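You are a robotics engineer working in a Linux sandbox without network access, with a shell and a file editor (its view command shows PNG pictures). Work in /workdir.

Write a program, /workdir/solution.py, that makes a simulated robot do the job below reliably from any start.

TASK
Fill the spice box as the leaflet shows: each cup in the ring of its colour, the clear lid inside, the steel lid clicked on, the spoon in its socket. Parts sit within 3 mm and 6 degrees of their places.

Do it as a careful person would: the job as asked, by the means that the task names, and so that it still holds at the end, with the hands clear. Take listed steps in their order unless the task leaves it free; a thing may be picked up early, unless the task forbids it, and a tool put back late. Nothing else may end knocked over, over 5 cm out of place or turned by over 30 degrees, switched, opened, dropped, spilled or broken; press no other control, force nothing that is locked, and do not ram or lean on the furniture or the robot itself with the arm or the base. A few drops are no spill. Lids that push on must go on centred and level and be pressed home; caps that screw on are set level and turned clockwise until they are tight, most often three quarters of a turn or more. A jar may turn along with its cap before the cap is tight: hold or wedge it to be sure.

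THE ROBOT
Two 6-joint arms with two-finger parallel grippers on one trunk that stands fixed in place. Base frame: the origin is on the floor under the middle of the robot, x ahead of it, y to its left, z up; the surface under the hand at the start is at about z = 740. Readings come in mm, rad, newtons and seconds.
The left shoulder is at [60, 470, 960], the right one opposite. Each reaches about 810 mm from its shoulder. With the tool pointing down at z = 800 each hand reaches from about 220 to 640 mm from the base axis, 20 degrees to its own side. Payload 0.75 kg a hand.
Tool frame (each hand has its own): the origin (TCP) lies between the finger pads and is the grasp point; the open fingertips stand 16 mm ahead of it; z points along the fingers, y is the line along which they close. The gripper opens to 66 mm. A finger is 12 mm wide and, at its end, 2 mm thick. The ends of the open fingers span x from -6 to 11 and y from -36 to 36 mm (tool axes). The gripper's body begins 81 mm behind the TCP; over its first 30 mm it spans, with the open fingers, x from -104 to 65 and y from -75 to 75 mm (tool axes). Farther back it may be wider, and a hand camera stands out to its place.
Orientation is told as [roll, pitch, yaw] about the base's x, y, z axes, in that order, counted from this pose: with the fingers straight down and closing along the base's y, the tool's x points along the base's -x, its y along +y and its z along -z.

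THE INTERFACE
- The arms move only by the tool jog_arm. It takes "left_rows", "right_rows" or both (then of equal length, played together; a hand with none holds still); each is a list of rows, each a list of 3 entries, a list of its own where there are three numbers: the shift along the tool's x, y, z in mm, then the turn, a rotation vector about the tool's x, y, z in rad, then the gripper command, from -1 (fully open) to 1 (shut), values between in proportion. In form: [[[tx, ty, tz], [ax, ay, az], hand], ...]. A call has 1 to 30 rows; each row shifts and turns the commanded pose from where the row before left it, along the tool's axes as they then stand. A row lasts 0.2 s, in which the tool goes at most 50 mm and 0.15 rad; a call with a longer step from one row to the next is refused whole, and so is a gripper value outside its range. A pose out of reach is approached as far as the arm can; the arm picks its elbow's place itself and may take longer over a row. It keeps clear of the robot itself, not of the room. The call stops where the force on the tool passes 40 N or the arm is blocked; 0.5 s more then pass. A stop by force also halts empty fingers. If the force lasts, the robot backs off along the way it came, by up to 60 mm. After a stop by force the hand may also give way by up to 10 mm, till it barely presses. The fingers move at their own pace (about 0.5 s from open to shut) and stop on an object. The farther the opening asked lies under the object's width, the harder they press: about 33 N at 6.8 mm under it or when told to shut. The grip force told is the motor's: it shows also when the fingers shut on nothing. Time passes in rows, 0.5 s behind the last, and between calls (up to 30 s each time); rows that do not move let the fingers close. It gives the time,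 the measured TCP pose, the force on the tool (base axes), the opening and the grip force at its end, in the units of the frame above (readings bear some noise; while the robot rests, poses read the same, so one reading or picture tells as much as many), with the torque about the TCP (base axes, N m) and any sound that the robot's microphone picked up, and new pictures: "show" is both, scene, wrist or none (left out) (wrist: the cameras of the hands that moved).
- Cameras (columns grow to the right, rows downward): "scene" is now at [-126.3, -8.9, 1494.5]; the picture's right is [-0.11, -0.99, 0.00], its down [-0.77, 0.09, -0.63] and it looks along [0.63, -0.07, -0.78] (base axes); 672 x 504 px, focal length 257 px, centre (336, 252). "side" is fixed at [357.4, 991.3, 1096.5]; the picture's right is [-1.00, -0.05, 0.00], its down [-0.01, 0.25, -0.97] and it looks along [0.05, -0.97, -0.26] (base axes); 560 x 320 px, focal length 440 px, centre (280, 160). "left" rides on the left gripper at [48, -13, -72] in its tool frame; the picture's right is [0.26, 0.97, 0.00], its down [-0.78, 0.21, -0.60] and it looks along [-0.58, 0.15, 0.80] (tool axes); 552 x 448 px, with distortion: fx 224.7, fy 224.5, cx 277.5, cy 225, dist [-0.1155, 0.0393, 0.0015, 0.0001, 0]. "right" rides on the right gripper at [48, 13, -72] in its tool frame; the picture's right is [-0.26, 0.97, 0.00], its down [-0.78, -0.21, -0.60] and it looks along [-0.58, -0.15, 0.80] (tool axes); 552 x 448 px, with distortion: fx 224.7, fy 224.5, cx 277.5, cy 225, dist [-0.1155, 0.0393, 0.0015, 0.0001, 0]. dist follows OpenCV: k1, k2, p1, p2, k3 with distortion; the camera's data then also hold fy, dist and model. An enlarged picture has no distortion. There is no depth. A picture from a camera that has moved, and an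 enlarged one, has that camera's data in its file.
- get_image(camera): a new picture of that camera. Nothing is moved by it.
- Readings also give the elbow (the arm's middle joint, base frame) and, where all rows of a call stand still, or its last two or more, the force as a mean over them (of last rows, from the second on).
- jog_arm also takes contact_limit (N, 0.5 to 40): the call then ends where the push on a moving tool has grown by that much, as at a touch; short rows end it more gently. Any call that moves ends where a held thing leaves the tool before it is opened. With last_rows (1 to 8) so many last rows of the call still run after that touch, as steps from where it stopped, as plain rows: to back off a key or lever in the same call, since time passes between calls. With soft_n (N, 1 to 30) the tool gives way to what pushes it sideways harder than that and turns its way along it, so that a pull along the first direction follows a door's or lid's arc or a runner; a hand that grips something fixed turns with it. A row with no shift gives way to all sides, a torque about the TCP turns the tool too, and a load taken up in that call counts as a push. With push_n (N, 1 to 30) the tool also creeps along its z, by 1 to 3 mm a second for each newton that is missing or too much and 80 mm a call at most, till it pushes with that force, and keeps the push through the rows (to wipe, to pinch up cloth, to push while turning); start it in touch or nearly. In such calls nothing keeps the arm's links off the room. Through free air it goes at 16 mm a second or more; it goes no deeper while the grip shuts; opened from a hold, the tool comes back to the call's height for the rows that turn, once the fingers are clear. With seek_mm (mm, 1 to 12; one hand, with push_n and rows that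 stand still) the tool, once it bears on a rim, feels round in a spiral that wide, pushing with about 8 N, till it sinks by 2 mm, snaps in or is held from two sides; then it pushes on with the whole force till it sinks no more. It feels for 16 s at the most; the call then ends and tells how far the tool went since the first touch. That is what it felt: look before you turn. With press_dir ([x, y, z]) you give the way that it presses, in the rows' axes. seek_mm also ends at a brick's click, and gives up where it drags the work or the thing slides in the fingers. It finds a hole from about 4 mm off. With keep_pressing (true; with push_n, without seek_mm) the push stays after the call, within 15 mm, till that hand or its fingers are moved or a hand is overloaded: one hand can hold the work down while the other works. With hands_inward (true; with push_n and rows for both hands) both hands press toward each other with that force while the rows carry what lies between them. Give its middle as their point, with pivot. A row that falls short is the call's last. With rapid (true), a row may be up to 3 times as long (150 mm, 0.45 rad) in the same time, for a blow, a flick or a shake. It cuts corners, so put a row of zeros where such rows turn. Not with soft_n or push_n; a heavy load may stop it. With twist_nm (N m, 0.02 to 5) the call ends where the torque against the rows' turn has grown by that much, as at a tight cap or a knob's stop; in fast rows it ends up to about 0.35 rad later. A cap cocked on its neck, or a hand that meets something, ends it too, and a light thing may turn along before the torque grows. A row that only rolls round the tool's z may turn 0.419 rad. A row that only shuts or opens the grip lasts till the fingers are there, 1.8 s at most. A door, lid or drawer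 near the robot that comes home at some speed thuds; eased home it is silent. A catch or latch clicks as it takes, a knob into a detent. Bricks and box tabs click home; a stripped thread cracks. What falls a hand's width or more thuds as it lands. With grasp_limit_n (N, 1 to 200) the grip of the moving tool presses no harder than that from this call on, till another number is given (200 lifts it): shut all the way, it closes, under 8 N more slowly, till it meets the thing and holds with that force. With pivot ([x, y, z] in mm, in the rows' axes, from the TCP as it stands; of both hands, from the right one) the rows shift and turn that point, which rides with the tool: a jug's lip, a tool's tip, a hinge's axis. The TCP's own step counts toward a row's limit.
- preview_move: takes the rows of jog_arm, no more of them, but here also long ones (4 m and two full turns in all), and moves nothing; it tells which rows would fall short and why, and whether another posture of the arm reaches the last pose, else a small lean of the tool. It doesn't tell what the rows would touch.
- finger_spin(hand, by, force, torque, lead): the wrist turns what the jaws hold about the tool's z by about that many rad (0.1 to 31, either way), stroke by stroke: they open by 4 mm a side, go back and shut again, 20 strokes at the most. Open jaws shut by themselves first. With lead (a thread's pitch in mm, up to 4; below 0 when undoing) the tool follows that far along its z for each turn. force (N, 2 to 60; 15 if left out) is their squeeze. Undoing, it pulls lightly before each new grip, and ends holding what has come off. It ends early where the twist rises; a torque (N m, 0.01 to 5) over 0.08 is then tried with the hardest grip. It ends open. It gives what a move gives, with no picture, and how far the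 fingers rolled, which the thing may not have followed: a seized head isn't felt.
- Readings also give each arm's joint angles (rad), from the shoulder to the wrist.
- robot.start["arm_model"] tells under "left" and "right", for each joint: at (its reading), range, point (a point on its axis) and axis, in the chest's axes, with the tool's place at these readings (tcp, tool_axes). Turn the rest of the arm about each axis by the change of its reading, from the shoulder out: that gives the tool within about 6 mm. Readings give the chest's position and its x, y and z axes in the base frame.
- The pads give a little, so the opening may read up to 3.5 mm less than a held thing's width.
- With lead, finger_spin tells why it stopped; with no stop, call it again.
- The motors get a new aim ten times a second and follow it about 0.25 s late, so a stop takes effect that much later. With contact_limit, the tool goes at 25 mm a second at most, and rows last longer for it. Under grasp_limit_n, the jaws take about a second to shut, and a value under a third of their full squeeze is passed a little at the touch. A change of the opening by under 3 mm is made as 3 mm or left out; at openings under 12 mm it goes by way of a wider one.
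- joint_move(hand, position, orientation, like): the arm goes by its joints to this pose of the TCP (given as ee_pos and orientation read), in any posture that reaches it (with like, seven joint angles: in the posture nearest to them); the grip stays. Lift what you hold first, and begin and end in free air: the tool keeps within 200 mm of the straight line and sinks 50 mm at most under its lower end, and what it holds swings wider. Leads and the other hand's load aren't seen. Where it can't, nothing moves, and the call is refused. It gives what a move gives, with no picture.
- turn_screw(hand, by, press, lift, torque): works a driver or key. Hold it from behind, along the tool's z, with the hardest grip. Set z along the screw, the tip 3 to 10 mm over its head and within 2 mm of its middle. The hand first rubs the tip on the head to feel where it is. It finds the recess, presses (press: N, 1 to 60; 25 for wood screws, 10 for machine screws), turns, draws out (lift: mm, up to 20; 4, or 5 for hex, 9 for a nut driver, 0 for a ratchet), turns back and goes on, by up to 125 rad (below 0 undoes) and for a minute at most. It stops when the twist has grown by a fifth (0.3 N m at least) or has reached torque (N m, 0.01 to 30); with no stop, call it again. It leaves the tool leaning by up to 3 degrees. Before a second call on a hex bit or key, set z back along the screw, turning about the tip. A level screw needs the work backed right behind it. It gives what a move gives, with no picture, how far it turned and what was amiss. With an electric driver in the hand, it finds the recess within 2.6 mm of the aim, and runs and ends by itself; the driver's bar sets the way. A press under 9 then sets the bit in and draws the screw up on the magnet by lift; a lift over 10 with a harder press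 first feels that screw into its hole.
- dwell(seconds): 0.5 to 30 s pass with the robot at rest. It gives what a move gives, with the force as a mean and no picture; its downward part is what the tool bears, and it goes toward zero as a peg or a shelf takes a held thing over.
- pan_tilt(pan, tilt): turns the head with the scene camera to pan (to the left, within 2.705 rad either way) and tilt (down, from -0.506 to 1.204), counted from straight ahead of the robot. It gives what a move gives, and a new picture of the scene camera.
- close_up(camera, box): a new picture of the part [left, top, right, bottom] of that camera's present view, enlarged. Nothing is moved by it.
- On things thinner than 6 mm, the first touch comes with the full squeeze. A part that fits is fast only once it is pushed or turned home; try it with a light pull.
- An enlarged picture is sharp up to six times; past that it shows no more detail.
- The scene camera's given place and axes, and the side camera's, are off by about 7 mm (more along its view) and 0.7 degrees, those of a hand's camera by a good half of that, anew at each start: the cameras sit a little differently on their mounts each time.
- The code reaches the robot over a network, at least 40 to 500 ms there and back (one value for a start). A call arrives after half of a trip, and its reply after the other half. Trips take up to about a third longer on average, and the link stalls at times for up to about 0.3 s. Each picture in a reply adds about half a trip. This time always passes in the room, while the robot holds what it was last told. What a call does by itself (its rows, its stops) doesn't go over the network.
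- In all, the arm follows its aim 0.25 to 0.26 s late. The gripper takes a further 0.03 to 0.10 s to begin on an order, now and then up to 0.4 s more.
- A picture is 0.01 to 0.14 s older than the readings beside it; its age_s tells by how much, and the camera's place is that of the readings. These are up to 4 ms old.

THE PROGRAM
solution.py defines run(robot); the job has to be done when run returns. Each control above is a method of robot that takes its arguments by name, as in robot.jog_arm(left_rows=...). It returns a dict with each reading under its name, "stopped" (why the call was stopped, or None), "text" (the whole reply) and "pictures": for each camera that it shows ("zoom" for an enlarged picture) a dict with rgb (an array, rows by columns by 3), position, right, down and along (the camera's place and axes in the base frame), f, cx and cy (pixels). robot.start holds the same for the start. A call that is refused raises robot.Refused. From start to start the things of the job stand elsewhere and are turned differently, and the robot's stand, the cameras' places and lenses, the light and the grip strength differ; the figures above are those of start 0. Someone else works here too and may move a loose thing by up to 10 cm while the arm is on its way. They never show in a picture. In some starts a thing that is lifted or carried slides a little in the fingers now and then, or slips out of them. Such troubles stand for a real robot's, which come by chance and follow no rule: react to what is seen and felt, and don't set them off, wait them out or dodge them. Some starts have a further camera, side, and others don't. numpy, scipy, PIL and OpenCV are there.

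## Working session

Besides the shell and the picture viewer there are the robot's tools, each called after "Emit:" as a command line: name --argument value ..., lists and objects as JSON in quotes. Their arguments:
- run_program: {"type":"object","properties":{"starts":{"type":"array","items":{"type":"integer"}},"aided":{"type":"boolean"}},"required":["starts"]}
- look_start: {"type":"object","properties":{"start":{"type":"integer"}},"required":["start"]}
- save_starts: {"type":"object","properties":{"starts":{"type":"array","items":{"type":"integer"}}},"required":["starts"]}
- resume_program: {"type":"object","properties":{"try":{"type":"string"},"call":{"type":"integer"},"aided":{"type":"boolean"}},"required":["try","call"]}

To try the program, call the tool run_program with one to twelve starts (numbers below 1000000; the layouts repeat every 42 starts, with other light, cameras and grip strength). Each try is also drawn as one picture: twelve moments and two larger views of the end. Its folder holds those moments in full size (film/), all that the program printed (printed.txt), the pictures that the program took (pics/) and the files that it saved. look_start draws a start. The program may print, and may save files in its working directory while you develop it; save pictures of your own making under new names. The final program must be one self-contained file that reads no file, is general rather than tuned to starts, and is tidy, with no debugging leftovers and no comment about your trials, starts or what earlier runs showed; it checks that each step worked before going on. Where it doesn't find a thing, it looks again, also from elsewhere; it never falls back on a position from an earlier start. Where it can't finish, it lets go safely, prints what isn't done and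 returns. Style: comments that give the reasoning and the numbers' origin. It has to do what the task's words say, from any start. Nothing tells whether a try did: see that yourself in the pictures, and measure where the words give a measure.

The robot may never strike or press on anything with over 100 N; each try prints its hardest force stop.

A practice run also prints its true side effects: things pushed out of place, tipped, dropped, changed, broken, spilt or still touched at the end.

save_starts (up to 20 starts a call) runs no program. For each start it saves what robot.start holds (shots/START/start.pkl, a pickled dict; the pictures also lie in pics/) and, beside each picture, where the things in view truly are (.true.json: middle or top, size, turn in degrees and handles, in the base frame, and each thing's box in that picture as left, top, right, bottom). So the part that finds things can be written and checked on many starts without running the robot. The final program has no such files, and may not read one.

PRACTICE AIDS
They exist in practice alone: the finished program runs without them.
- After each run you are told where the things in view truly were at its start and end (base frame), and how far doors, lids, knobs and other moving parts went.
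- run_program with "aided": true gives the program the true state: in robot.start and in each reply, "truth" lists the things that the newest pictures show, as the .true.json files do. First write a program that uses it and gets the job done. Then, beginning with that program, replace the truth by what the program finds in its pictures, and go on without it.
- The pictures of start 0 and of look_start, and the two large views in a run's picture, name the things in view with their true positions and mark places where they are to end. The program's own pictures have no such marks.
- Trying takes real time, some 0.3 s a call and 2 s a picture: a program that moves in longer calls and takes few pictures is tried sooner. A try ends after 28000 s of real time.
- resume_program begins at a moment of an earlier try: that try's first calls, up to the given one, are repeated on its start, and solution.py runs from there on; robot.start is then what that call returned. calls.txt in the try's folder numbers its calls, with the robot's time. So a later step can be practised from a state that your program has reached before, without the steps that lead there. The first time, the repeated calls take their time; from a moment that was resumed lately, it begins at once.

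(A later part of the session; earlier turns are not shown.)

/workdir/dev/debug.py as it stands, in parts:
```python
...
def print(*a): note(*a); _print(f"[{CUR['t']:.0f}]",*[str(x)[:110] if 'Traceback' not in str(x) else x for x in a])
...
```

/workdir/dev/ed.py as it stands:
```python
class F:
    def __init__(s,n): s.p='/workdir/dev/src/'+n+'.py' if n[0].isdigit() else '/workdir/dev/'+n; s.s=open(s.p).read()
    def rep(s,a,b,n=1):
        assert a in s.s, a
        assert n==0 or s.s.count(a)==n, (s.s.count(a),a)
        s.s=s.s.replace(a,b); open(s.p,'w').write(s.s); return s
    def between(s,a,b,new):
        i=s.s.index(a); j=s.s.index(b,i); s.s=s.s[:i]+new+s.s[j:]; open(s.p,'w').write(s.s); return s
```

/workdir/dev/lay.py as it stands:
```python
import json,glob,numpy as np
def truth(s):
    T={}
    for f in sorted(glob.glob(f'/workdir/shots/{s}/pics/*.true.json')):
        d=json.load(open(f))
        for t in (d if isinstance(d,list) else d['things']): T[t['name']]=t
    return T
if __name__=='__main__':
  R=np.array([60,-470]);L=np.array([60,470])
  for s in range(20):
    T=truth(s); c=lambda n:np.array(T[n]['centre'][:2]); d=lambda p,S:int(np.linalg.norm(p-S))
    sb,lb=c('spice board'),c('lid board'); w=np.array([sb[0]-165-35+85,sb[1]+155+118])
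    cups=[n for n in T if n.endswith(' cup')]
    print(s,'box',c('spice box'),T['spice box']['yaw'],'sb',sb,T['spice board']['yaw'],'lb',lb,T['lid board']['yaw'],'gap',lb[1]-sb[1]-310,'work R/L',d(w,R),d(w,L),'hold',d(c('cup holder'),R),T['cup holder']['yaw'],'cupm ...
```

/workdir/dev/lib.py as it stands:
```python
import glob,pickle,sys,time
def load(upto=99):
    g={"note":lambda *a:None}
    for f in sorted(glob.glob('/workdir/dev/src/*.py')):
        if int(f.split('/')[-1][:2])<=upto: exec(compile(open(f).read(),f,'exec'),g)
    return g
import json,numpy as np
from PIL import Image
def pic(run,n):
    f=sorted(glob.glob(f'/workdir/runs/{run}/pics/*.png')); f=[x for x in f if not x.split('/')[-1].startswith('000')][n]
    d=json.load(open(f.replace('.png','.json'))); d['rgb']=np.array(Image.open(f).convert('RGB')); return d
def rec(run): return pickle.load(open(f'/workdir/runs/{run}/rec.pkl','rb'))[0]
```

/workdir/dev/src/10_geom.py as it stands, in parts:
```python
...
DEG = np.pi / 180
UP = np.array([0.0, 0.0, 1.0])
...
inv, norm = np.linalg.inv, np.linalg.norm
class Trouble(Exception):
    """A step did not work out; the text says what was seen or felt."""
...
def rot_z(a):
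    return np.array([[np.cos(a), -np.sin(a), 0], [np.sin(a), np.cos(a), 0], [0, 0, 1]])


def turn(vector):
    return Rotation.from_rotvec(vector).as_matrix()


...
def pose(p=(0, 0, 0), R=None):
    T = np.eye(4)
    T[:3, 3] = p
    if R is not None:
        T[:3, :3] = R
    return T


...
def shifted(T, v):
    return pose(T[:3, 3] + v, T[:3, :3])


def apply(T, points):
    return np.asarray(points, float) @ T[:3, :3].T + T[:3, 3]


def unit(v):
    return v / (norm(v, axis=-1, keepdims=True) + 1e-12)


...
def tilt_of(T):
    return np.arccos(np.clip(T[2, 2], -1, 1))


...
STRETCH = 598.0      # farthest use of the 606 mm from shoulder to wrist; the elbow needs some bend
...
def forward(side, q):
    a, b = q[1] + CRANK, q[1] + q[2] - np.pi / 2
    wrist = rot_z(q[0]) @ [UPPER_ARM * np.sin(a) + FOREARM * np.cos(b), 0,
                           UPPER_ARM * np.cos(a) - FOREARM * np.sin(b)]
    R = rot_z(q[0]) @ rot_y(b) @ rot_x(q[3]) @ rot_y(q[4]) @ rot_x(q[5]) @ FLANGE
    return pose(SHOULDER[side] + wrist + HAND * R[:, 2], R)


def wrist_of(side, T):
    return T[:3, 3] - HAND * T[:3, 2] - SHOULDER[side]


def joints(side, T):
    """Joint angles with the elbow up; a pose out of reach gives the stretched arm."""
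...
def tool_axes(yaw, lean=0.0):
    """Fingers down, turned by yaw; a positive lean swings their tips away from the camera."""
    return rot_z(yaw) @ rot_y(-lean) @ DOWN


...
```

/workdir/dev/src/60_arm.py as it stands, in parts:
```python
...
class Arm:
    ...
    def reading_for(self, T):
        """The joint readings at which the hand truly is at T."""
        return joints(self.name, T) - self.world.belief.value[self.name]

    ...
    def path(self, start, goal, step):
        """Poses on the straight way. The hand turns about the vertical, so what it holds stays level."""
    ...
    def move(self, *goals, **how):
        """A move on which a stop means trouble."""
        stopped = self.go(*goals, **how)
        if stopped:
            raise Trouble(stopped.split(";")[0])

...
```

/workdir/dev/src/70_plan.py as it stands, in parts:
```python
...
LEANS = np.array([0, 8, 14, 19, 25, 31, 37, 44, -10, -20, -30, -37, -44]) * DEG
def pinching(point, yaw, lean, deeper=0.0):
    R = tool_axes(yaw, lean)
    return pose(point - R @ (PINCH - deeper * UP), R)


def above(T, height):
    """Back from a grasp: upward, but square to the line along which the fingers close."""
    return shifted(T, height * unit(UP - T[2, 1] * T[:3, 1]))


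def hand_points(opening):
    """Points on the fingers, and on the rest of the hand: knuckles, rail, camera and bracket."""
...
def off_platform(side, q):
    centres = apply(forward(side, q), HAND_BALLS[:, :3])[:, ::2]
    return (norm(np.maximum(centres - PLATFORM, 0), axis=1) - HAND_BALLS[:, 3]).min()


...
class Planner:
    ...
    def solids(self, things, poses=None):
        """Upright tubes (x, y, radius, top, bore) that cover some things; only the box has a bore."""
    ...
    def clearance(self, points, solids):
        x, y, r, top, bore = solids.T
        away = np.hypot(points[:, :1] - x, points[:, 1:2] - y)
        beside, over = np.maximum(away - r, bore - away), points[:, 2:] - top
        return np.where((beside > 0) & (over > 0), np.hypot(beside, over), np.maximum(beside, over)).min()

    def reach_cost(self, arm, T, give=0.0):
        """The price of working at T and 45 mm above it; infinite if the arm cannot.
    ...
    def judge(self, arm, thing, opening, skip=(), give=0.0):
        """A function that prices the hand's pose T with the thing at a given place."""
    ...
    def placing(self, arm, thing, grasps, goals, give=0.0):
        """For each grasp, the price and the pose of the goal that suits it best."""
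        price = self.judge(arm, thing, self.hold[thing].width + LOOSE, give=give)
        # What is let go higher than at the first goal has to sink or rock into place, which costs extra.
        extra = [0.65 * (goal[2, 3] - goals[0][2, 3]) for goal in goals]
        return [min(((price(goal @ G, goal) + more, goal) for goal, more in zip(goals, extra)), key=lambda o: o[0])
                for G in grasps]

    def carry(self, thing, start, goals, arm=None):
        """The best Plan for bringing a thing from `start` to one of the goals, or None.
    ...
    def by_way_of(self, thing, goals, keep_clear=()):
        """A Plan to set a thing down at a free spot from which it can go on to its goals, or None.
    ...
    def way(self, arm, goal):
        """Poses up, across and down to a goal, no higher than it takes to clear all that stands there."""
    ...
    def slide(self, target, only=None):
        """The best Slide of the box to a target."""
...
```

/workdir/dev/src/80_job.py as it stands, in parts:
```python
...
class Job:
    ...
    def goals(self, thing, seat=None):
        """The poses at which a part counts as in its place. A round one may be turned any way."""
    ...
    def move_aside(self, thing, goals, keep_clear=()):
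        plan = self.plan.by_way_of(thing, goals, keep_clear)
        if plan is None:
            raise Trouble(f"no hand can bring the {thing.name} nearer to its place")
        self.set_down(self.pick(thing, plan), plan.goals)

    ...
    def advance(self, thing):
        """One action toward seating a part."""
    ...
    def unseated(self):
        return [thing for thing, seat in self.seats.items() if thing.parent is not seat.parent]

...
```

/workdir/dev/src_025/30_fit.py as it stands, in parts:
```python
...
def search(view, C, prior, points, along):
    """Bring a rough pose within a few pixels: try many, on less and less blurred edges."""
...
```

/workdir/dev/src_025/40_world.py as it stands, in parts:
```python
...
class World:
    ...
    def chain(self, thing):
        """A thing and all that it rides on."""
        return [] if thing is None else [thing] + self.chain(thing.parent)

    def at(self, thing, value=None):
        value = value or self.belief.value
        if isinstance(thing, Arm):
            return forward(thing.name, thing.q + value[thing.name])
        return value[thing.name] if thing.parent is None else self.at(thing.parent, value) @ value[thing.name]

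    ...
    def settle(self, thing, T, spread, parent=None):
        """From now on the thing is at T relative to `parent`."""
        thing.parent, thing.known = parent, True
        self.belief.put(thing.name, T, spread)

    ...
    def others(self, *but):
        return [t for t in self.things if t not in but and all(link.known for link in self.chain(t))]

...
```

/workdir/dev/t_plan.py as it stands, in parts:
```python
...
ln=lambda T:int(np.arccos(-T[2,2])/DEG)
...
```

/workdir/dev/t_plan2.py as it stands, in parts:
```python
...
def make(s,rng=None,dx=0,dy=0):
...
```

```bash
cd /workdir; sed -n 76,92p runs/034_start39/log.txt | cut -c1-250; ls runs/034_start39 | head -80 | tr '\n' ' '; ls runs/034_start39/film; grep -n "plan \|down\|SHORT" runs/034_start81/log.txt | cut -c1-200; sed -n 120,130p runs/034_start39/calls.txt | cut -c1-200
```

```text
[189] survey salt:[384 112 745]T[381 109 766]e[3 3 0]
[189] plan fennel 29.58 right 44.00
[189] > pick fennel call 104
[201] v37 r fennel  True 0.77/0.77  120 [-2.3  0.8 -0.5  0.1  0.   0.1] T[ 442 -208  770]e[5 4 1]
[207] v38 r fennel  True 0.95/0.94  172 [-0.   1.3 -0.6 -0.  -0.   0.1] T[ 442 -208  770]e[5 4 1]
[212] v39 r fennel HELD True 0.95/0.95  204 [-0.1 -0.3 -0.7 -0.3  0.1 -0. ] T[ 443 -204  806]e[ 5  4 -1]
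[212] > insert right call 113
[216] v40 r fennel HELD True 0.93/0.93  204 [-0.  -0.1 -0.1 -0.2 -0.   0. ] T[424 139 826]e[ 3  3 -1]
[216] v41 r box  True 0.80/0.80  113 [-0.4 -0.7 -0.7 -0.1  0.2  0. ] T[382  95 768]e[3 4 0]y1@4
[216] v41 r holder  True 0.79/0.78  323 [ 0.   0.6 -0.1 -0.   0.1  0. ] T[381 108 755]e[3 4 0]y0@5
[225] mouth [0 0 0] [0.6 0.3 5.3]
[228] down 0.00 [ 6.5  5.2 18. ] [-8.5, -15.6, 13.3]
[229] v42 r fennel HELD True 0.74/0.93 MOVED 297 [-3.6 -4.   0.7 -6.   5.2 -0. ] T[423 138 827]e[3 4 0]t8/9
[229] v43 r box  True 0.81/0.82  109 [ 0.2 -0.1 -0.1  0.   0.  -0. ] T[382  95 768]e[3 4 0]y1@4
[229] v43 r holder  True 0.77/0.78  314 [-1.  -0.2  0.2 -0.1  0.  -0.3] T[380 107 755]e[4 5 0]y1@4
[229] Trouble: as the fennel sits in the fingers, it cannot be put down there.
[229] > recover call 126
calls.txt film film.png log.txt pics printed.txt rec.pkl solution.py v001.jpg v002.jpg v003.jpg v004.jpg v005.jpg v006.jpg v007.jpg v008.jpg v009.jpg v010.jpg v011.jpg v012.jpg v013.jpg v014.jpg v015.jpg v016.jpg v017.jpg v018.jpg v019.jpg v020.jpg v021.jpg v022.jpg v023.jpg v024.jpg v025.jpg v026.jpg v027.jpg v028.jpg v029.jpg v030.jpg v031.jpg v032.jpg v033.jpg v034.jpg v035.jpg v036.jpg v037.jpg v038.jpg v039.jpg v040.jpg v041.jpg v042.jpg v043.jpg 00_0s.png
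01_28s.png
02_48s.png
03_65s.png
04_87s.png
05_109s.png
06_122s.png
07_147s.png
08_174s.png
09_209s.png
10_246s.png
11_260s.png
34:[74] plan holder 24.79 right 25.00
61:[132] down 12.00 [-0.5 -0.6 -4.8 -0.5 -0.7 -4.9] [-5.1, -9.5, 2.9]
65:[141] plan salt 14.59 right 25.00
78:[166] plan salt 24.93 right 44.00
84:[240] plan salt 25.61 right 44.00
90:[261] plan salt 29.93 right 44.00
114:[402] plan salt 32.46 right 37.00
124:[438] down 0.00 [ 1.   0.8 -0.1] [-2.9, -7.8, 4.4]
126:[453] plan fennel 29.36 right 44.00
132:[479] SHORT right hand out of reach, approached as far as the arm can: row 20 (row 20: joint 5 at its end (1 is at the shoulder); short by 2.0 mm and 0.052 rad) [ 398.  -145.7  879.3] call 234
136:[479] > set_down right call 234
139:[496] plan fennel 28.62 right 44.00
149:[531] down 0.00 [-0.3  1.   0.1] [-8.7, -14.9, 6.3]
151:[546] plan mustard 20.36 left 31.00
161:[576] down 0.00 [1.5 0.2 0.4] [-3.4, 2.8, 8.6]
164:[587] plan chilli 24.05 right 37.00
174:[615] down 0.00 [1.  0.2 0.1] [-3.6, -8.5, 8.4]
176:[624] plan turmeric 14.36 right 14.00
186:[651] down 0.00 [-1.1 -1.1  0.2] [-7.3, -10.6, 9.5]
188:[660] plan rock salt 16.42 left 25.00
198:[689] down 0.00 [ 0.7 -2.   0.4] [1.0, 0.6, 4.5]
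201:[703] plan cumin 20.93 left 31.00
211:[737] down 0.00 [-1.5  0.9  0.3] [-3.3, 2.8, 8.2]
213:[749] plan clear lid 4.31 left 0.00
223:[779] down 0.00 [ 0.6 -0.8  1.6] [0.5, -2.4, 12.2]
227:[786] plan steel lid 2.23 left 0.00
239:[808] plan steel lid 2.36 left 0.00
249:[840] down 0.00 [0.8 0.8 1.5] [-0.9, -0.7, 5.8]
265:[883] plan spoon 11.80 left 25.00
276:[913] down 0.00 [-0.5 -2.5  1.1] [-2.1, 2.0, 2.1]
120 223.0 s jog_arm
121 224.2 s jog_arm
122 225.4 s jog_arm
123 227.5 s jog_arm
124 229.1 s jog_arm
125 229.4 s close_up
126 230.0 s get_image
127 232.0 s jog_arm
128 238.1 s jog_arm
129 239.4 s jog_arm
130 240.6 s jog_arm
```

```bash
cd /workdir/dev; OMP_NUM_THREADS=1 timeout 550 python3 t_plan2.py 0 $(seq 0 20) > /tmp/a0.txt & cd /workdir/dev; OMP_NUM_THREADS=1 timeout 550 python3 t_plan2.py 0 $(seq 21 41) > /tmp/a1.txt; wait; cat /tmp/a0.txt /tmp/a1.txt
```

```text
0 ok pull l14 [427.   8.]|push r7 [467.  22.] astray 25 3s
1 ok pull r7 [467. -24.] astray 24 3s
2 ok pull r14 [467. -24.]|push r7 [510. -20.] astray 25 3s
3 ok pull r7 [467. -24.] astray 24 3s
4 ok via rock r7>7 [ 526. -190.]t0|pull l7 [392.  64.]|push l7 [515.  78.] astray 25 4s
5 ok via rock l0>0 [311. 455.]t0|pull l7 [342.  64.]|push l10 [448.  83.] astray 25 4s
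6 ok pull l14 [422.  12.]|via chil r27>6 [ 592. -221.]t90|via chil r37>32 [ 581. -225.]t20|push r7 [472.  29.] astray 25 17s
7 ok via rock r0>0 [ 326. -250.]t0|pull l0 [342.  64.]|push l10 [465.  78.] astray 25 4s
8 ok pull l14 [422.  12.]|push r7 [466.  24.] astray 25 3s
9 ok pull l14 [422.  12.]|push r14 [478.  24.] astray 25 3s
10 ok pull l14 [422.  12.]|push r7 [462.  32.] astray 25 3s
11 ok pull l14 [427.   8.]|push r7 [467.  22.] astray 25 3s
12 ok via cumi l18>18 [376. 390.]t0|pull l18 [422.  12.]|push l14 [515.  27.] astray 25 4s
13 ok pull r14 [452. -36.]|push l14 [478. -52.] astray 25 3s
14 ok pull l14 [422.  12.]|push r14 [479.  32.] astray 25 3s
15 ok pull l14 [422.  12.]|via turm r10>10 [ 326. -354.]t90|via turm r37>32 [ 326. -360.]t20|push r7 [452.  22.] astray 25 23s
16 ok pull l18 [442.  16.]|via hold r14>14 [ 608. -329.]t0|push l18 [565.  28.] astray 25 5s
17 ok via must l7>7 [566. 270.]t0|pull l0 [357.  56.]|push l0 [450.  79.] astray 25 4s
18 ok pull l18 [442.  -4.]|push r0 [470.  16.] astray 25 3s
19 ok pull r14 [447. -40.]|push l14 [469. -55.] astray 25 3s
20 ok pull l14 [422.  12.]|push r14 [498.  35.] astray 25 2s
21 ok pull l14 [422.  12.]|push r7 [448.  23.] astray 25 3s
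22 ok via rock l0>0 [311. 440.]t0|pull l7 [352.  60.]|push l0 [465.  77.] astray 25 4s
23 ok pull l14 [422.  12.]|push r7 [455.  28.] astray 25 3s
24 ok via rock r0>0 [ 476. -240.]t0|pull l14 [422.  12.]|push r7 [466.  24.] astray 25 5s
25 ok via cumi l7>7 [326. 390.]t0|pull l14 [422.  12.]|push r7 [466.  24.] astray 25 4s
26 ok pull l14 [392.  60.]|push l7 [551.  83.] astray 25 3s
27 ok pull l14 [427.   8.]|push r7 [460.  20.] astray 25 3s
28 ok pull r14 [447. -40.]|push r7 [515. -57.] astray 25 3s
29 ok via rock r0>0 [ 326. -244.]t0|pull l14 [427.   8.]|push r7 [467.  25.] astray 25 4s
30 ok via rock l0>0 [326. 455.]t0|pull l0 [342.  64.]|push l10 [465.  78.] astray 25 4s
31 ok pull l14 [422.  12.]|push r7 [470.  24.] astray 25 3s
32 ok via rock l18>18 [586. 221.]t0|pull l18 [422.  12.]|push r18 [518.  31.] astray 25 3s
33 ok via must l14>14 [411. 420.]t0|via rock r0>0 [ 531. -390.]t0|pull l18 [442.  12.]|hold r18 $22 UP12|push l14 [549.  28.] astray 25 5s
34 ok via must l14>14 [566. 225.]t0|pull l14 [422.  12.]|push r7 [464.  33.] astray 25 5s
35 ok pull l14 [422.  12.]|push r7 [463.  25.] astray 25 3s
36 ok via rock r7>7 [ 376. -295.]t0|pull l7 [392.  64.]|push l7 [514.  76.] astray 25 4s
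37 ok pull l18 [442.  -4.]|push r7 [496.  23.] astray 25 3s
38 ok pull r7 [442. -44.]|via turm r37>32 [ 326. -473.]t20|push l14 [468. -57.] astray 25 5s
39 ok pull l0 [392. 100.]|hold r25 $25 UP17|chil r37 $25|push l0 [521. 134.] astray 25 3s
40 ok pull l14 [422.  12.]|via turm r10>10 [ 326. -324.]t90|via turm r37>32 [ 326. -330.]t20|push r18 [520.  43.] astray 25 25s
41 ok via cumi l7>7 [326. 402.]t0|pull l14 [427.   8.]|push r7 [455.  25.] astray 25 4s
```

```bash
cd /workdir/dev; cat lib.py; cp -r src src_034; cat > t_path.py <<'EOF'
# dry run that also follows the ways and reports joint extremes; usage: t_path.py seed starts...
from t_plan2 import *
LOW=np.array([-3.054,-1.815,0.035,-3.054,0.15,-3.054]); HIGH=np.array([3.054,1.222,3.107,3.054,2.199,3.054])
def follow(j,w,out,stat):
    P=j.plan
    def go(arm,*goals,**k):
        last=arm.here; q=arm.reading_for(last)
        for g in goals:
            for T in arm.path(last,g,28):
                n=arm.reading_for(T)
                m=np.minimum(n-LOW,HIGH-n)
                if m.min()<stat['m'][0]: stat['m']=(m.min(),int(m.argmin()),stat['what'],T[:3,3].round())
                d=np.abs(n-q).max()
                if d>stat['d'][0]: stat['d']=(d,int(np.abs(n-q).argmax()),stat['what'],T[:3,3].round())
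                if arm.held and stat.get('level'):
                    t=tilt_of(T@w.belief.value[arm.held.name])
                    if t>stat['t'][0]: stat['t']=(t,stat['what'])
                q=n
            last=g
        arm.q=q
    for a in w.arms.values(): a.move=(lambda a:lambda *g,**k:go(a,*g))(a); a.in_step=True
    def park(a): a.move(*P.way(a,pose((330,520*(1 if a.name=='left' else -1),980),tool_axes(0.2*(1 if a.name=='left' else -1)))))
    def slide_box(target):
        s=P.slide(target); a=s.arm; stat['what']='slide'; a.opening=s.opening
        a.move(*P.way(a,shifted(s.first,70*UP)),s.first,s.last,shifted(s.last,70*UP))
        w.settle(w.box,shifted(w.at(w.box),(target-w.at(w.box)[:3,3])*[1,1,0]),np.ones(6)); out.append(f"{'push' if s.gap else 'pull'} {s.arm.name[0]}{ln(s.first)} {target[:2]}"); park(a)
    def pick(t,plan):
        a=plan.arm; j.cur=t,plan,w.at(t); stat['what']='to '+t.name; a.opening=plan.opening; h=P.hold[t]; g=w.at(t)@plan.grasp
        a.move(*P.way(a,above(g,h.clear+30)),g); stat['level']=tilt_of(w.at(t))<.1; w.settle(t,inv(plan.grasp),np.ones(6),a); a.held=t; a.opening=h.width
        stat['what']='with '+t.name; a.move(shifted(g,30*UP)); return a
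    def leave(a,pl,over):
        t,p,_=j.cur; stat['level']&=tilt_of(pl)<.1; a.move(*P.way(a,shifted(pl@p.grasp,over*UP)),pl@p.grasp); a.held=None
    def set_down(a,goals):
        t,p,T0=j.cur; pl=P.placing(a,t,[p.grasp],goals)[0][1]; out.append(f'via {t.name[:4]} {a.name[0]}{ln(T0@p.grasp)}>{ln(pl@p.grasp)} {goals[0][:2,3]}t{tilt_of(pl)/DEG:.0f}')
        leave(a,pl,25); w.settle(t,goals[0] if tilt_of(pl)<1 and not t.turns else pl,np.ones(6)); stat['what']='from '+t.name; a.move(shifted(a.here,46*UP)); park(a)
    def insert(a,seat):
        t,p,_=j.cur; pl=P.placing(a,t,[p.grasp],p.goals)[0][1]; up=pl[2,3]-p.goals[0][2,3]
        if p.price>18 or up>1: out.append(f'{t.name[:4]} {a.name[0]}{ln(pl@p.grasp)} ${p.price:.0f} s{norm(wrist_of(a.name,pl@p.grasp)):.0f}'+(f' UP{up:.0f}' if up>1 else ''))
        leave(a,pl,seat.rim+P.hold[t].droop); w.settle(t,inv(w.at(seat.parent))@shifted(pl,-up*UP),np.ones(6),seat.parent); stat['what']='from '+t.name; a.move(shifted(a.here,46*UP)); park(a)
    j.slide_box,j.pick,j.set_down,j.insert=slide_box,pick,set_down,insert
    j.look=j.check_seated=j.calibrate=lambda *a,**k:None
    fails=0
    for k in range(40):
        if not j.unseated(): return True
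        try: j.advance(j.unseated()[0])
        except Trouble as e:
            out.append(f'TROUBLE {e}'); fails+=1
            if fails>1: return False
def fresh(): return dict(m=(9,),d=(0,),t=(0,''),what='')
def tell(st): return f"|| margin {st['m'][0]:.2f} q{st['m'][1]} {st['m'][2]} {st['m'][3]} step {st['d'][0]:.2f} q{st['d'][1]} {st['d'][2]}"+(f" tilt {st['t'][0]/DEG:.0f} {st['t'][1]}" if st['t'][0]>.02 else '')
if __name__=='__main__':
  for arg in sys.argv[2:]:
    s,dx,dy=(list(map(int,arg.split(',')))+[0,0])[:3]; seed=int(sys.argv[1])
    j,w=make(s,np.random.default_rng(seed*100+s) if seed else None,dx,dy); t0=time.time(); out=[]; home=w.at(w.box)[:3,3].copy(); st=fresh()
    ok=follow(j,w,out,st)
    print(arg,'ok' if ok else 'FAIL','|'.join(o for o in out if o[:2]!='pu'),tell(st),f'{time.time()-t0:.0f}s',flush=True)
EOF
export OMP_NUM_THREADS=1; timeout 550 python3 t_path.py 1 $(seq 0 20) > /tmp/a0.txt 2>&1 &  timeout 550 python3 t_path.py 1 $(seq 21 41) > /tmp/a1.txt 2>&1; wait; cat /tmp/a0.txt /tmp/a1.txt
```

```text
import glob,pickle,sys,time
def load(upto=99):
    g={"note":lambda *a:None}
    for f in sorted(glob.glob('/workdir/dev/src/*.py')):
        if int(f.split('/')[-1][:2])<=upto: exec(compile(open(f).read(),f,'exec'),g)
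    return g
import json,numpy as np
from PIL import Image
def pic(run,n):
    f=sorted(glob.glob(f'/workdir/runs/{run}/pics/*.png')); f=[x for x in f if not x.split('/')[-1].startswith('000')][n]
    d=json.load(open(f.replace('.png','.json'))); d['rgb']=np.array(Image.open(f).convert('RGB')); return d
def rec(run): return pickle.load(open(f'/workdir/runs/{run}/rec.pkl','rb'))[0]
0 ok  || margin 0.15 q1 with mustard [ 460. -127.  852.] step 0.26 q2 slide 3s
1 ok  || margin 0.09 q1 with mustard [ 501. -184.  852.] step 0.26 q2 from salt 3s
2 ok  || margin 0.21 q1 with cumin [417.  -1. 788.] step 0.30 q5 with mustard 3s
3 ok  || margin 0.17 q1 with fennel [514.   2. 787.] step 0.27 q2 from cumin 3s
4 ok via rock r7>7 [ 526. -190.]t0|chil r30 $21 s571|cumi r29 $19 s578 || margin 0.11 q1 to chilli [ 646. -105.  792.] step 0.30 q2 from rock salt 4s
5 ok via rock l0>0 [311. 455.]t0 || margin 0.25 q1 with fennel [388.  91. 787.] step 0.31 q2 slide 4s
6 ok via chil r27>6 [ 592. -221.]t90|via chil r37>32 [ 581. -225.]t20 || margin 0.15 q1 with chilli [ 615. -215.  845.] step 0.27 q2 to cumin 16s
7 ok via rock r0>0 [ 326. -250.]t0 || margin 0.16 q1 with fennel [389.  90. 787.] step 0.27 q2 from salt 4s
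8 ok  || margin 0.14 q1 with mustard [ 439. -103.  852.] step 0.29 q2 slide 3s
9 ok  || margin 0.19 q1 with mustard [428. -75. 852.] step 0.28 q2 from holder 3s
10 ok  || margin 0.22 q1 with fennel [469.  37. 787.] step 0.29 q2 to cumin 3s
11 ok  || margin 0.12 q1 with mustard [ 460. -125.  852.] step 0.25 q2 from salt 3s
12 ok via cumi l18>18 [376. 390.]t0 || margin 0.24 q1 with fennel [469.  38. 787.] step 0.28 q2 from spoon 4s
13 ok  || margin 0.18 q1 with cumin [407.  -4. 788.] step 0.32 q2 from cumin 3s
14 ok  || margin 0.19 q1 with holder [398.  26. 766.] step 0.26 q2 slide 3s
15 ok via turm r17>17 [ 326. -354.]t90|via turm r37>32 [ 326. -360.]t20 || margin 0.11 q1 with holder [399.  -4. 766.] step 0.28 q2 from holder 23s
16 ok via hold r14>14 [ 608. -329.]t0|chil r30 $19 s557 || margin 0.09 q4 with mustard [ 436. -157.  891.] step 0.30 q2 slide 5s
17 ok via must l7>7 [566. 270.]t0 || margin 0.18 q1 with holder [356.  28. 766.] step 0.27 q2 from salt 4s
18 ok  || margin 0.16 q1 with mustard [ 476. -151.  852.] step 0.26 q2 from salt 3s
19 ok  || margin 0.26 q4 to cumin [ 294. -354.  792.] step 0.26 q2 with cumin 3s
20 ok  || margin 0.17 q1 with mustard [ 475. -131.  852.] step 0.29 q2 from spoon 3s
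21 ok  || margin 0.19 q1 with fennel [467.  42. 787.] step 0.25 q2 from salt 3s
22 ok via rock l0>0 [311. 440.]t0 || margin 0.13 q1 with mustard [392. -45. 852.] step 0.30 q2 slide 4s
23 ok  || margin 0.14 q1 with holder [420. -16. 766.] step 0.25 q2 from salt 3s
24 ok via rock r0>0 [ 476. -240.]t0 || margin 0.20 q1 with fennel [469.  38. 787.] step 0.26 q2 from salt 4s
25 ok via cumi l7>7 [326. 390.]t0 || margin 0.14 q1 with fennel [469.  38. 787.] step 0.26 q2 from salt 4s
26 ok  || margin 0.10 q1 with holder [367.  47. 766.] step 0.31 q2 slide 3s
27 ok  || margin 0.16 q1 with fennel [474.  34. 787.] step 0.25 q2 from salt 4s
28 ok  || margin 0.19 q1 with fennel [494. -11. 788.] step 0.30 q2 slide 3s
29 ok via rock r0>0 [ 326. -244.]t0 || margin 0.16 q1 with fennel [470.  40. 787.] step 0.32 q5 with mustard 4s
30 ok via rock l0>0 [326. 455.]t0 || margin 0.24 q1 with fennel [389.  90. 787.] step 0.27 q2 from salt 4s
31 ok  || margin 0.24 q1 with mustard [470. -15. 788.] step 0.26 q2 from salt 3s
32 ok via rock l18>18 [586. 221.]t0 || margin 0.21 q1 with rock salt [372. -10. 788.] step 0.28 q2 to rock salt 4s
33 ok via must l14>14 [411. 420.]t0|via rock r0>0 [ 531. -390.]t0|hold r18 $22 s557 UP12 || margin 0.10 q1 with mustard [491. -13. 788.] step 0.28 q2 slide 5s
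34 ok via must l14>14 [566. 225.]t0 || margin 0.21 q1 with fennel [468.  39. 787.] step 0.25 q2 from salt 5s
35 ok  || margin 0.15 q1 with mustard [ 450. -119.  852.] step 0.26 q2 from holder 3s
36 ok via rock r7>7 [ 376. -295.]t0|cumi r29 $18 s580 || margin 0.08 q1 with holder [389.  36. 765.] step 0.28 q2 from rock salt 4s
37 ok  || margin 0.20 q1 with fennel [493.  14. 787.] step 0.26 q2 from salt 3s
38 ok via turm r37>32 [ 326. -473.]t20 || margin 0.25 q1 with fennel [490. -17. 788.] step 0.27 q2 from fennel 5s
39 ok hold r25 $25 s573 UP17|fenn r37 $21 s584|must l30 $22 s484|chil r37 $25 s584|cumi l29 $19 s518 || margin 0.05 q1 with fennel [434. 123. 784.] step 0.27 q2 from spoon 3s
40 ok via turm r10>10 [ 326. -324.]t90|via turm r37>32 [ 326. -330.]t20 || margin 0.18 q1 with mustard [469. -17. 788.] step 0.26 q2 slide 23s
41 ok via cumi l7>7 [326. 402.]t0 || margin 0.25 q4 with cumin [327. 402. 792.] step 0.28 q2 slide 4s
```

```bash
cd /workdir; cat > /tmp/dn.py <<'EOF'
import glob,re,collections
import numpy as np
R=collections.defaultdict(list)
for f in sorted(glob.glob('runs/0[12][0-9]_*/log.txt')+glob.glob('runs/03*/log.txt')):
    if int(f[5:8])<16: continue
    cur=None;n=0
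    for l in open(f):
        m=re.search(r'\] plan (.*?) ([\d.]+) (right|left) ([\d.]+)',l)
        if m: cur=(m[1],float(m[2]),m[3],float(m[4])); n=0
        m=re.search(r'\] down (?:[\d.]+ )?\[([^\]]*)\]',l)
        if m and cur and cur[0] not in('holder','clear lid','steel lid','spoon'):
            v=np.array(m[1].split(),float)
            if n==0: R[cur[2],int(cur[3]+.5)].append((np.hypot(*v[:2]),v[2],cur[1],f[5:17],cur[0]))
            n+=1
for k in sorted(R):
    a=np.array([r[:3] for r in R[k]]); print(k,len(a),'aside mean %.1f max %.1f'%(a[:,0].mean(),a[:,0].max()),'stuck',(a[:,1]>2.5).sum(),'price %.0f'%a[:,2].mean(),[ (r[3],r[4],round(r[1])) for r in R[k] if r[1]>2.5])
EOF
python3 /tmp/dn.py
```

```text
('left', 8) 2 aside mean 1.4 max 2.1 stuck 0 price 10 []
('left', 10) 10 aside mean 0.8 max 1.6 stuck 0 price 8 []
('left', 18) 4 aside mean 0.7 max 1.2 stuck 0 price 11 []
('left', 19) 3 aside mean 1.0 max 1.7 stuck 0 price 11 []
('left', 20) 1 aside mean 0.9 max 0.9 stuck 0 price 13 []
('left', 25) 1 aside mean 2.1 max 2.1 stuck 0 price 16 []
('left', 31) 2 aside mean 1.6 max 1.7 stuck 0 price 21 []
('right', 0) 8 aside mean 0.9 max 1.5 stuck 0 price 9 []
('right', 8) 19 aside mean 0.9 max 1.8 stuck 0 price 7 []
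('right', 10) 69 aside mean 1.2 max 11.5 stuck 2 price 8 [('016_start53/', 'turmeric', 19), ('019_start92/', 'turmeric', 8)]
('right', 14) 7 aside mean 1.1 max 1.7 stuck 0 price 9 []
('right', 18) 38 aside mean 0.9 max 2.4 stuck 0 price 9 []
('right', 19) 4 aside mean 1.2 max 1.9 stuck 0 price 10 []
('right', 20) 44 aside mean 1.1 max 2.9 stuck 1 price 14 [('016_start46/', 'cumin', 3)]
('right', 25) 44 aside mean 1.2 max 5.6 stuck 2 price 14 [('019_start15/', 'fennel', 13), ('024_start129', 'fennel', 15)]
('right', 30) 14 aside mean 0.9 max 2.2 stuck 0 price 15 []
('right', 31) 59 aside mean 1.3 max 7.2 stuck 2 price 15 [('019_start101', 'chilli', 17), ('034_start75/', 'chilli', 17)]
('right', 37) 2 aside mean 1.2 max 1.3 stuck 0 price 28 []
('right', 44) 3 aside mean 5.2 max 8.3 stuck 2 price 31 [('024_start142', 'fennel', 14), ('034_start39/', 'fennel', 18)]
```

```bash
cd /workdir/dev; cat > p2.py <<'EOF'
import ed
f=ed.F('10_geom')
f.rep('''STRETCH = 598.0      # farthest use of the 606 mm from shoulder to wrist; the elbow needs some bend
''','''STRETCH = 598.0      # farthest use of the 606 mm from shoulder to wrist; the elbow needs some bend
WRIST_BEND = 2.16    # and of the 2.199 rad by which the wrist can pitch
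''')
f=ed.F('60_arm')
f.rep('''    def path(self, start, goal, step):''','''    def within_reach(self, T):
        """T, drawn in as far as the arm is too short for it, and leant as far as the wrist cannot bend."""
        for _ in range(4):      # the one changes the other
            w = wrist_of(self.name, T)
            over = norm(w[:2]) - np.sqrt(max(STRETCH ** 2 - w[2] ** 2, 0))
            T = shifted(T, -max(over, 0) * unit(w * [1, 1, 0]))
            q = joints(self.name, T)
            over = q[4] - self.world.belief.value[self.name][4] - WRIST_BEND
            if over < 0:
                break
            T = pose(T[:3, 3], forward(self.name, q - over * np.eye(6)[4])[:3, :3])
        return T

    def path(self, start, goal, step):''')
f.between('''        poses = []
        for s in np.arange(1, n + 1) / n:''','''    def go(self''','''        return [self.within_reach(pose(start[:3, 3] + s * shift, rot_z(s * twist) @ start[:3, :3] @ turn(s * rest)))
                for s in np.arange(1, n + 1) / n]

''')
f=ed.F('70_plan')
f.rep('''    def by_way_of(self, thing, goals, keep_clear=()):
        """A Plan to set a thing down at a free spot from which it can go on to its goals, or None.
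''','''    def by_way_of(self, thing, goals, keep_clear=(), most=np.inf):
        """A Plan to set a thing down at a free spot from which it goes on for `most` or less, or None.
''')
f.rep('''                    if second and (best is None or first.price + second.price + rank < best.price):
                        best = first._replace(price=first.price + second.price + rank)
''','''                    if second and second.price < most:
                        price = first.price + second.price + rank
                        best = best if best and best.price < price else first._replace(price=price)
''')
f.rep('''        """The best Slide of the box to a target."""''','''        """The best Slide of the box to a target, or None."""''')
f.rep('''        if not options:
            raise Trouble("no hand can get at the box to slide it")
        return min(options, key=lambda slide: slide.price + 2 * (not slide.arm.calibrated))''','''        return min(options, key=lambda slide: slide.price + 2 * (not slide.arm.calibrated), default=None)''')
f=ed.F('80_job')
f.rep('''    def slide_box(self, target):
        world, box = self.world, self.world.box
        _, arm, _, first, _, _ = self.plan.slide(target)
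''','''    def slide_for(self, target, only=None):
        slide = self.plan.slide(target, only)
        if slide is None:
            raise Trouble("no hand can get at the box to slide it")
        return slide

    def slide_box(self, target):
        world, box = self.world, self.world.box
        _, arm, _, first, _, _ = self.slide_for(target)
''')
f.rep("self.plan.slide(target, arm)","self.slide_for(target, arm)")
f.rep('''                    return self.move_aside(thing, goals, [(p, r + 25) for p, r in lane])''','''                    return self.move_aside(thing, self.plan.by_way_of(thing, goals, [(p, r + 25) for p, r in lane]))''')
f.rep('''    def move_aside(self, thing, goals, keep_clear=()):
        plan = self.plan.by_way_of(thing, goals, keep_clear)
''','''    def move_aside(self, thing, plan):
''')
f.rep('''        plan = self.plan.carry(thing, world.at(thing), self.goals(thing, seat))
        if plan is None:
            return self.move_aside(thing, self.goals(thing, seat))
''','''        goals = self.goals(thing, seat)
        plan = self.plan.carry(thing, world.at(thing), goals)
        if plan is None:
            return self.move_aside(thing, self.plan.by_way_of(thing, goals))
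        if thing in world.cups and plan.price > AWKWARD:
            if relay := self.plan.by_way_of(thing, goals, most=plan.price - 5):
                return self.move_aside(thing, relay)
''')
f.rep('''TOUCH = np.zeros(6)
''','''TOUCH = np.zeros(6)
# A plan of this price has the arm stretched and the hand leaning by 37 degrees or more. It then sticks and
# slips by more than a cup's play, so the cup is better left where the other hand can take it over.
AWKWARD = 23
''')
EOF
PYTHONPATH=. python3 p2.py; export OMP_NUM_THREADS=1; for s in 0 1 2 3 4 5; do python3 t_path.py $s 39; done;  python3 t_plan3.py 60 61
```

```text
39 ok hold r25 $25 s573 UP17|fenn r37 $21 s584|must l30 $22 s484|via chil r30>30 [541.  16.]t0|cumi l29 $19 s518 || margin 0.09 q1 with fennel [434. 123. 784.] step 0.27 q2 from spoon 4s
39 ok hold r25 $25 s573 UP17|fenn r37 $21 s584|must l30 $22 s484|via chil r30>30 [541.  16.]t0|cumi l29 $19 s518 || margin 0.05 q1 with fennel [434. 123. 784.] step 0.27 q2 from spoon 4s
39 ok hold r25 $25 s573 UP17|via fenn r29>29 [526.  31.]t0|must l30 $22 s484|via chil r30>30 [541.  16.]t0|cumi l29 $19 s518 || margin 0.06 q1 with fennel [522.  24. 780.] step 0.27 q2 from spoon 11s
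39 ok hold r25 $25 s573 UP17|fenn r37 $21 s584|must l30 $22 s484|via chil r30>30 [541.  16.]t0|cumi l29 $19 s518 || margin 0.08 q1 with fennel [434. 123. 784.] step 0.27 q2 from spoon 4s
39 ok hold r25 $25 s573 UP17|fenn r37 $21 s584|must l30 $21 s484|via chil r30>30 [541.  16.]t0|cumi l29 $19 s518 || margin 0.06 q4 with fennel [ 413. -151.  850.] step 0.27 q2 from spoon 4s
39 ok hold r25 $25 s573 UP17|fenn r37 $21 s584|via must r30>30 [541.  16.]t0|via chil r30>30 [541.  16.]t0|cumi l29 $19 s518 || margin 0.06 q1 with fennel [434. 123. 784.] step 0.27 q2 from spoon 7sTraceback (most recent call last):
  File "/workdir/dev/t_plan3.py", line 23, in <module>
    ok=dry(j,w,out)
  File "/workdir/dev/t_plan2.py", line 45, in dry
    try: j.advance(j.unseated()[0])
         ~~~~~~~~~^^^^^^^^^^^^^^^^^
  File "/workdir/dev/t_plan3.py", line 21, in advance
    return adv(thing)
  File "/workdir/dev/src/80_job.py", line 439, in advance
    return self.slide_box(target)
           ~~~~~~~~~~~~~~^^^^^^^^
  File "/workdir/dev/t_plan2.py", line 30, in slide_box
    s=P.slide(target); w.settle(w.box,shifted(w.at(w.box),(target-w.at(w.box)[:3,3])*[1,1,0]),np.ones(6)); out.append(f"{'push' if s.gap else 'pull'} {s.arm.name[0]}{ln(s.first)} {target[:2]}")
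                                                                                                                                   ^^^^^
AttributeError: 'NoneType' object has no attribute 'gap'
```

```bash
cd /workdir/dev; cat > p3.py <<'EOF'
import ed
f=ed.F('80_job')
f.rep('''# A plan of this price has the arm stretched and the hand leaning by 37 degrees or more. It then sticks and
# slips by more than a cup's play, so the cup is better left where the other hand can take it over.
AWKWARD = 23
''','''# An arm that has to lean its hand farther than this is fully stretched. It then sticks and slips by more
# than a cup's play, so the cup is better left where the other hand can take it over.
AWKWARD = 33 * DEG
''')
f.rep('''        if thing in world.cups and plan.price > AWKWARD:
            if relay := self.plan.by_way_of(thing, goals, most=plan.price - 5):''','''        if thing in world.cups and -plan.grasp[2, 2] < np.cos(AWKWARD):
            if relay := self.plan.by_way_of(thing, goals, most=plan.price - 2):''')
EOF
PYTHONPATH=. python3 p3.py; export OMP_NUM_THREADS=1; for s in 0 1 2 3 ; do python3 t_path.py $s 39; done
cat > /tmp/s60.py <<'EOF'
import sys; sys.path.insert(0,'/workdir/dev')
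from t_plan2 import *
rng=np.random.default_rng(60); s=int(rng.integers(42)); j,w=make(s,rng)
print(s,w.at(w.box)[:3,3],w.table_edge,{k:w.belief.value[k]/DEG for k in w.arms})
P=j.plan
home=w.at(w.box)[:3,3].copy()
w.settle(w.box,shifted(w.at(w.box),(np.array([342,64,740])-home)),np.ones(6))
for t,seat in j.seats.items():
    if t is not w.spoon: w.settle(t,seat.pose,np.ones(6),seat.parent)
shift=home-w.at(w.box)[:3,3]; shift[2]=0
here=w.at(w.box)
for arm in w.arms.values():
    way,tips,gap=unit(shift),hand_points(50)[0],14
    load=[t for t in w.others() if w.box in w.chain(t)]; solids=P.solids(load)
    for flip in (0,np.pi):
        for lean in LEANS:
            T=pinching(here[:3,3]-150*way+31*UP,np.arctan2(way[1],way[0])+flip,lean)
            free=next((s for s in range(150) if P.clearance(apply(T,tips)+s*way,solids)<0),0)
            first,last=shifted(T,(free-gap)*way),shifted(T,free*way+shift)
            print(arm.name,int(flip),int(lean/DEG),free,first[:3,3],'plat %.0f'%off_platform(arm.name,arm.reading_for(first)),'reach',P.reach_cost(arm,first),P.reach_cost(arm,last),P.judge(arm,w.box,50,skip=load)(first,here), np.round(arm.reading_for(first)*10))
EOF
python3 /tmp/s60.py | grep -v "reach inf inf"
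```

```text
39 ok hold r25 $25 s573 UP17|via fenn r29>29 [526.  31.]t0|must l30 $22 s484|via chil r30>30 [541.  16.]t0|cumi l29 $19 s518 || margin 0.11 q1 to mustard [505. -54. 792.] step 0.27 q2 from spoon 10s
39 ok hold r25 $25 s573 UP17|via fenn r29>29 [526.  31.]t0|must l30 $22 s484|via chil r30>30 [541.  16.]t0|cumi l29 $19 s518 || margin 0.05 q1 to mustard [505. -54. 792.] step 0.27 q2 from spoon 10s
39 ok hold r25 $25 s573 UP17|via fenn r29>29 [526.  31.]t0|must l30 $22 s484|via chil r30>30 [541.  16.]t0|cumi l29 $19 s518 || margin 0.06 q1 with fennel [522.  24. 780.] step 0.27 q2 from spoon 10s
39 ok hold r25 $25 s573 UP17|via fenn r29>29 [526.  31.]t0|must l30 $22 s484|via chil r30>30 [541.  16.]t0|cumi l29 $19 s518 || margin 0.12 q1 with fennel [522.  24. 780.] step 0.27 q2 from spoon 10s
7 [490.  81. 740.] 245 {'right': array([-1.,  1., -2., -2.,  2.,  2.]), 'left': array([ 3., -0.,  2.,  1.,  0.,  1.])}
right 0 25 57 [233.  52. 782.] plat -15 reach inf 7.534921519507917 inf [14.  8. 13. -5.  9. 15.]
right 0 31 57 [232.  51. 782.] plat -22 reach inf 7.114096494850485 inf [14.  8. 13. -6.  9. 17.]
right 0 37 56 [230.  51. 781.] plat -29 reach inf 7.264125398979367 inf [15.  8. 14. -8.  9. 18.]
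right 0 44 56 [229.  51. 781.] plat -36 reach inf 8.305649455379811 inf [15.  8. 14. -9. 10. 19.]
right 3 -29 56 [227.  51. 779.] plat -33 reach inf 7.293047538609267 inf [ 14.   8.  13.  -6.   9. -15.]
right 3 -37 56 [226.  51. 778.] plat -40 reach inf 7.3231794733269435 inf [ 15.   8.  14.  -8.   9. -13.]
right 3 -44 56 [225.  51. 777.] plat -44 reach inf 8.187265810190615 inf [ 15.   9.  14.  -9.  10. -12.]
left 0 0 49 [230.  51. 782.] plat 0 reach inf 0.27880917168475866 inf [-12.   6.  16.  -0.   9. -13.]
left 0 8 53 [233.  51. 782.] plat -6 reach inf 0.5210408634238111 inf [-13.   6.  17.   2.   8. -15.]
left 0 14 55 [233.  52. 782.] plat -11 reach inf 0.9992730828007079 inf [-13.   6.  17.   3.   8. -16.]
left 0 19 57 [234.  52. 782.] plat -15 reach inf 1.5834887719782051 inf [-14.   6.  17.   4.   8. -18.]
left 0 25 57 [233.  52. 782.] plat -23 reach inf 2.5143897074786707 inf [-14.   6.  17.   6.   8. -19.]
left 0 31 57 [232.  51. 782.] plat -31 reach inf 3.6901334859384467 inf [-15.   6.  17.   7.   9. -20.]
left 0 37 56 [230.  51. 781.] plat -38 reach inf 5.105392531502972 inf [-15.   7.  17.   8.   9. -22.]
left 0 44 56 [229.  51. 781.] plat -44 reach inf 7.038880547713748 inf [-15.   7.  17.   9.  10. -23.]
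left 0 -10 46 [229.  51. 781.] plat 8 reach inf 1.0942030540449095 inf [-12.   6.  16.  -2.  10. -11.]
left 0 -20 36 [221.  50. 780.] plat 1 reach inf 2.9386503031073845 inf [-11.   7.  15.  -4.  11. -10.]
left 0 -29 24 [211.  49. 779.] plat -8 reach inf 5.616237963202739 inf [-11.   7.  15.  -5.  12.  -9.]
left 0 -37 21 [208.  49. 778.] plat -9 reach inf 8.4140674715392 inf [-10.   8.  14.  -6.  13.  -8.]
left 3 0 53 [229.  51. 782.] plat -8 reach inf 1.1450054173349418 inf [-12.   6.  16.  -0.   9.  18.]
left 3 8 50 [228.  51. 782.] plat -1 reach inf 1.7977800475743184 inf [-12.   6.  16.  -2.   9.  20.]
left 3 14 48 [227.  51. 782.] plat 4 reach inf 2.8494981571827447 inf [-11.   7.  16.  -3.  10.  21.]
left 3 19 41 [221.  50. 782.] plat 3 reach inf 3.815939350456259 inf [-11.   7.  15.  -4.  11.  21.]
left 3 25 38 [219.  50. 782.] plat 2 reach inf 5.572221936195112 inf [-11.   7.  15.  -5.  11.  22.]
left 3 31 36 [218.  50. 782.] plat 2 reach inf 7.809131890651107 inf [-11.   8.  15.  -5.  12.  23.]
left 3 37 27 [210.  49. 781.] plat -6 reach inf 9.78837032255537 inf [-10.   8.  14.  -6.  13.  23.]
left 3 -10 57 [231.  51. 781.] plat -17 reach inf 1.2721816293815276 inf [-13.   6.  17.   2.   8.  16.]
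left 3 -20 56 [229.  51. 780.] plat -31 reach inf 1.9824047354015142 inf [-14.   6.  17.   5.   8.  13.]
left 3 -29 56 [227.  51. 779.] plat -42 reach inf 3.303578392083405 inf [-15.   6.  17.   7.   9.  11.]
left 3 -37 56 [226.  51. 778.] plat -44 reach inf 4.6155619949607605 inf [-15.   7.  17.   8.   9.  10.]
left 3 -44 56 [225.  51. 777.] plat -44 reach inf 6.2583537382048995 inf [-16.   7.  17.   9.  10.   8.]
```

```bash
cd /workdir; cat runs/034_start82/printed.txt | cut -c1-300; grep -h "does not see\|not where" runs/0*/printed.txt | sed 's/^\[[0-9]*\] //' | sort | uniq -c | sort -rn | head -20
```

```text
[223] Trouble: the left hand does not see the mustard where it should be.
[449] Trouble: as the rock salt sits in the fingers, it cannot be put down there.
[677] The spice box is filled and closed, and the spoon is in its socket.
[677] END hold1y1 salt0 fenn1 must0 chil0 turm1 rock1 cumi1 clea1 stee1 spoo1y0t3
     23 Trouble: the right hand does not see the spoon where it should be.
      9 Trouble: the right hand does not see the turmeric where it should be.
      8 Trouble: the right hand does not see the salt where it should be.
      6 Trouble: the right hand does not see the fennel where it should be.
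      4 Trouble: the right hand does not see the holder where it should be.
      4 Trouble: the left hand does not see the steel lid where it should be.
      4 Trouble: the left hand does not see the box where it should be.
      3 Trouble: the right hand does not see the box where it should be.
      3 Trouble: the left hand does not see the fennel where it should be.
      2 Trouble: the right hand does not see the mustard where it should be.
      2 Trouble: the left hand does not see the rock salt where it should be.
      1 Trouble: the left hand does not see the turmeric where it should be.
      1 Trouble: the left hand does not see the salt where it should be.
      1 Trouble: the left hand does not see the mustard where it should be.
      1 Trouble: the box is not where it was.
```

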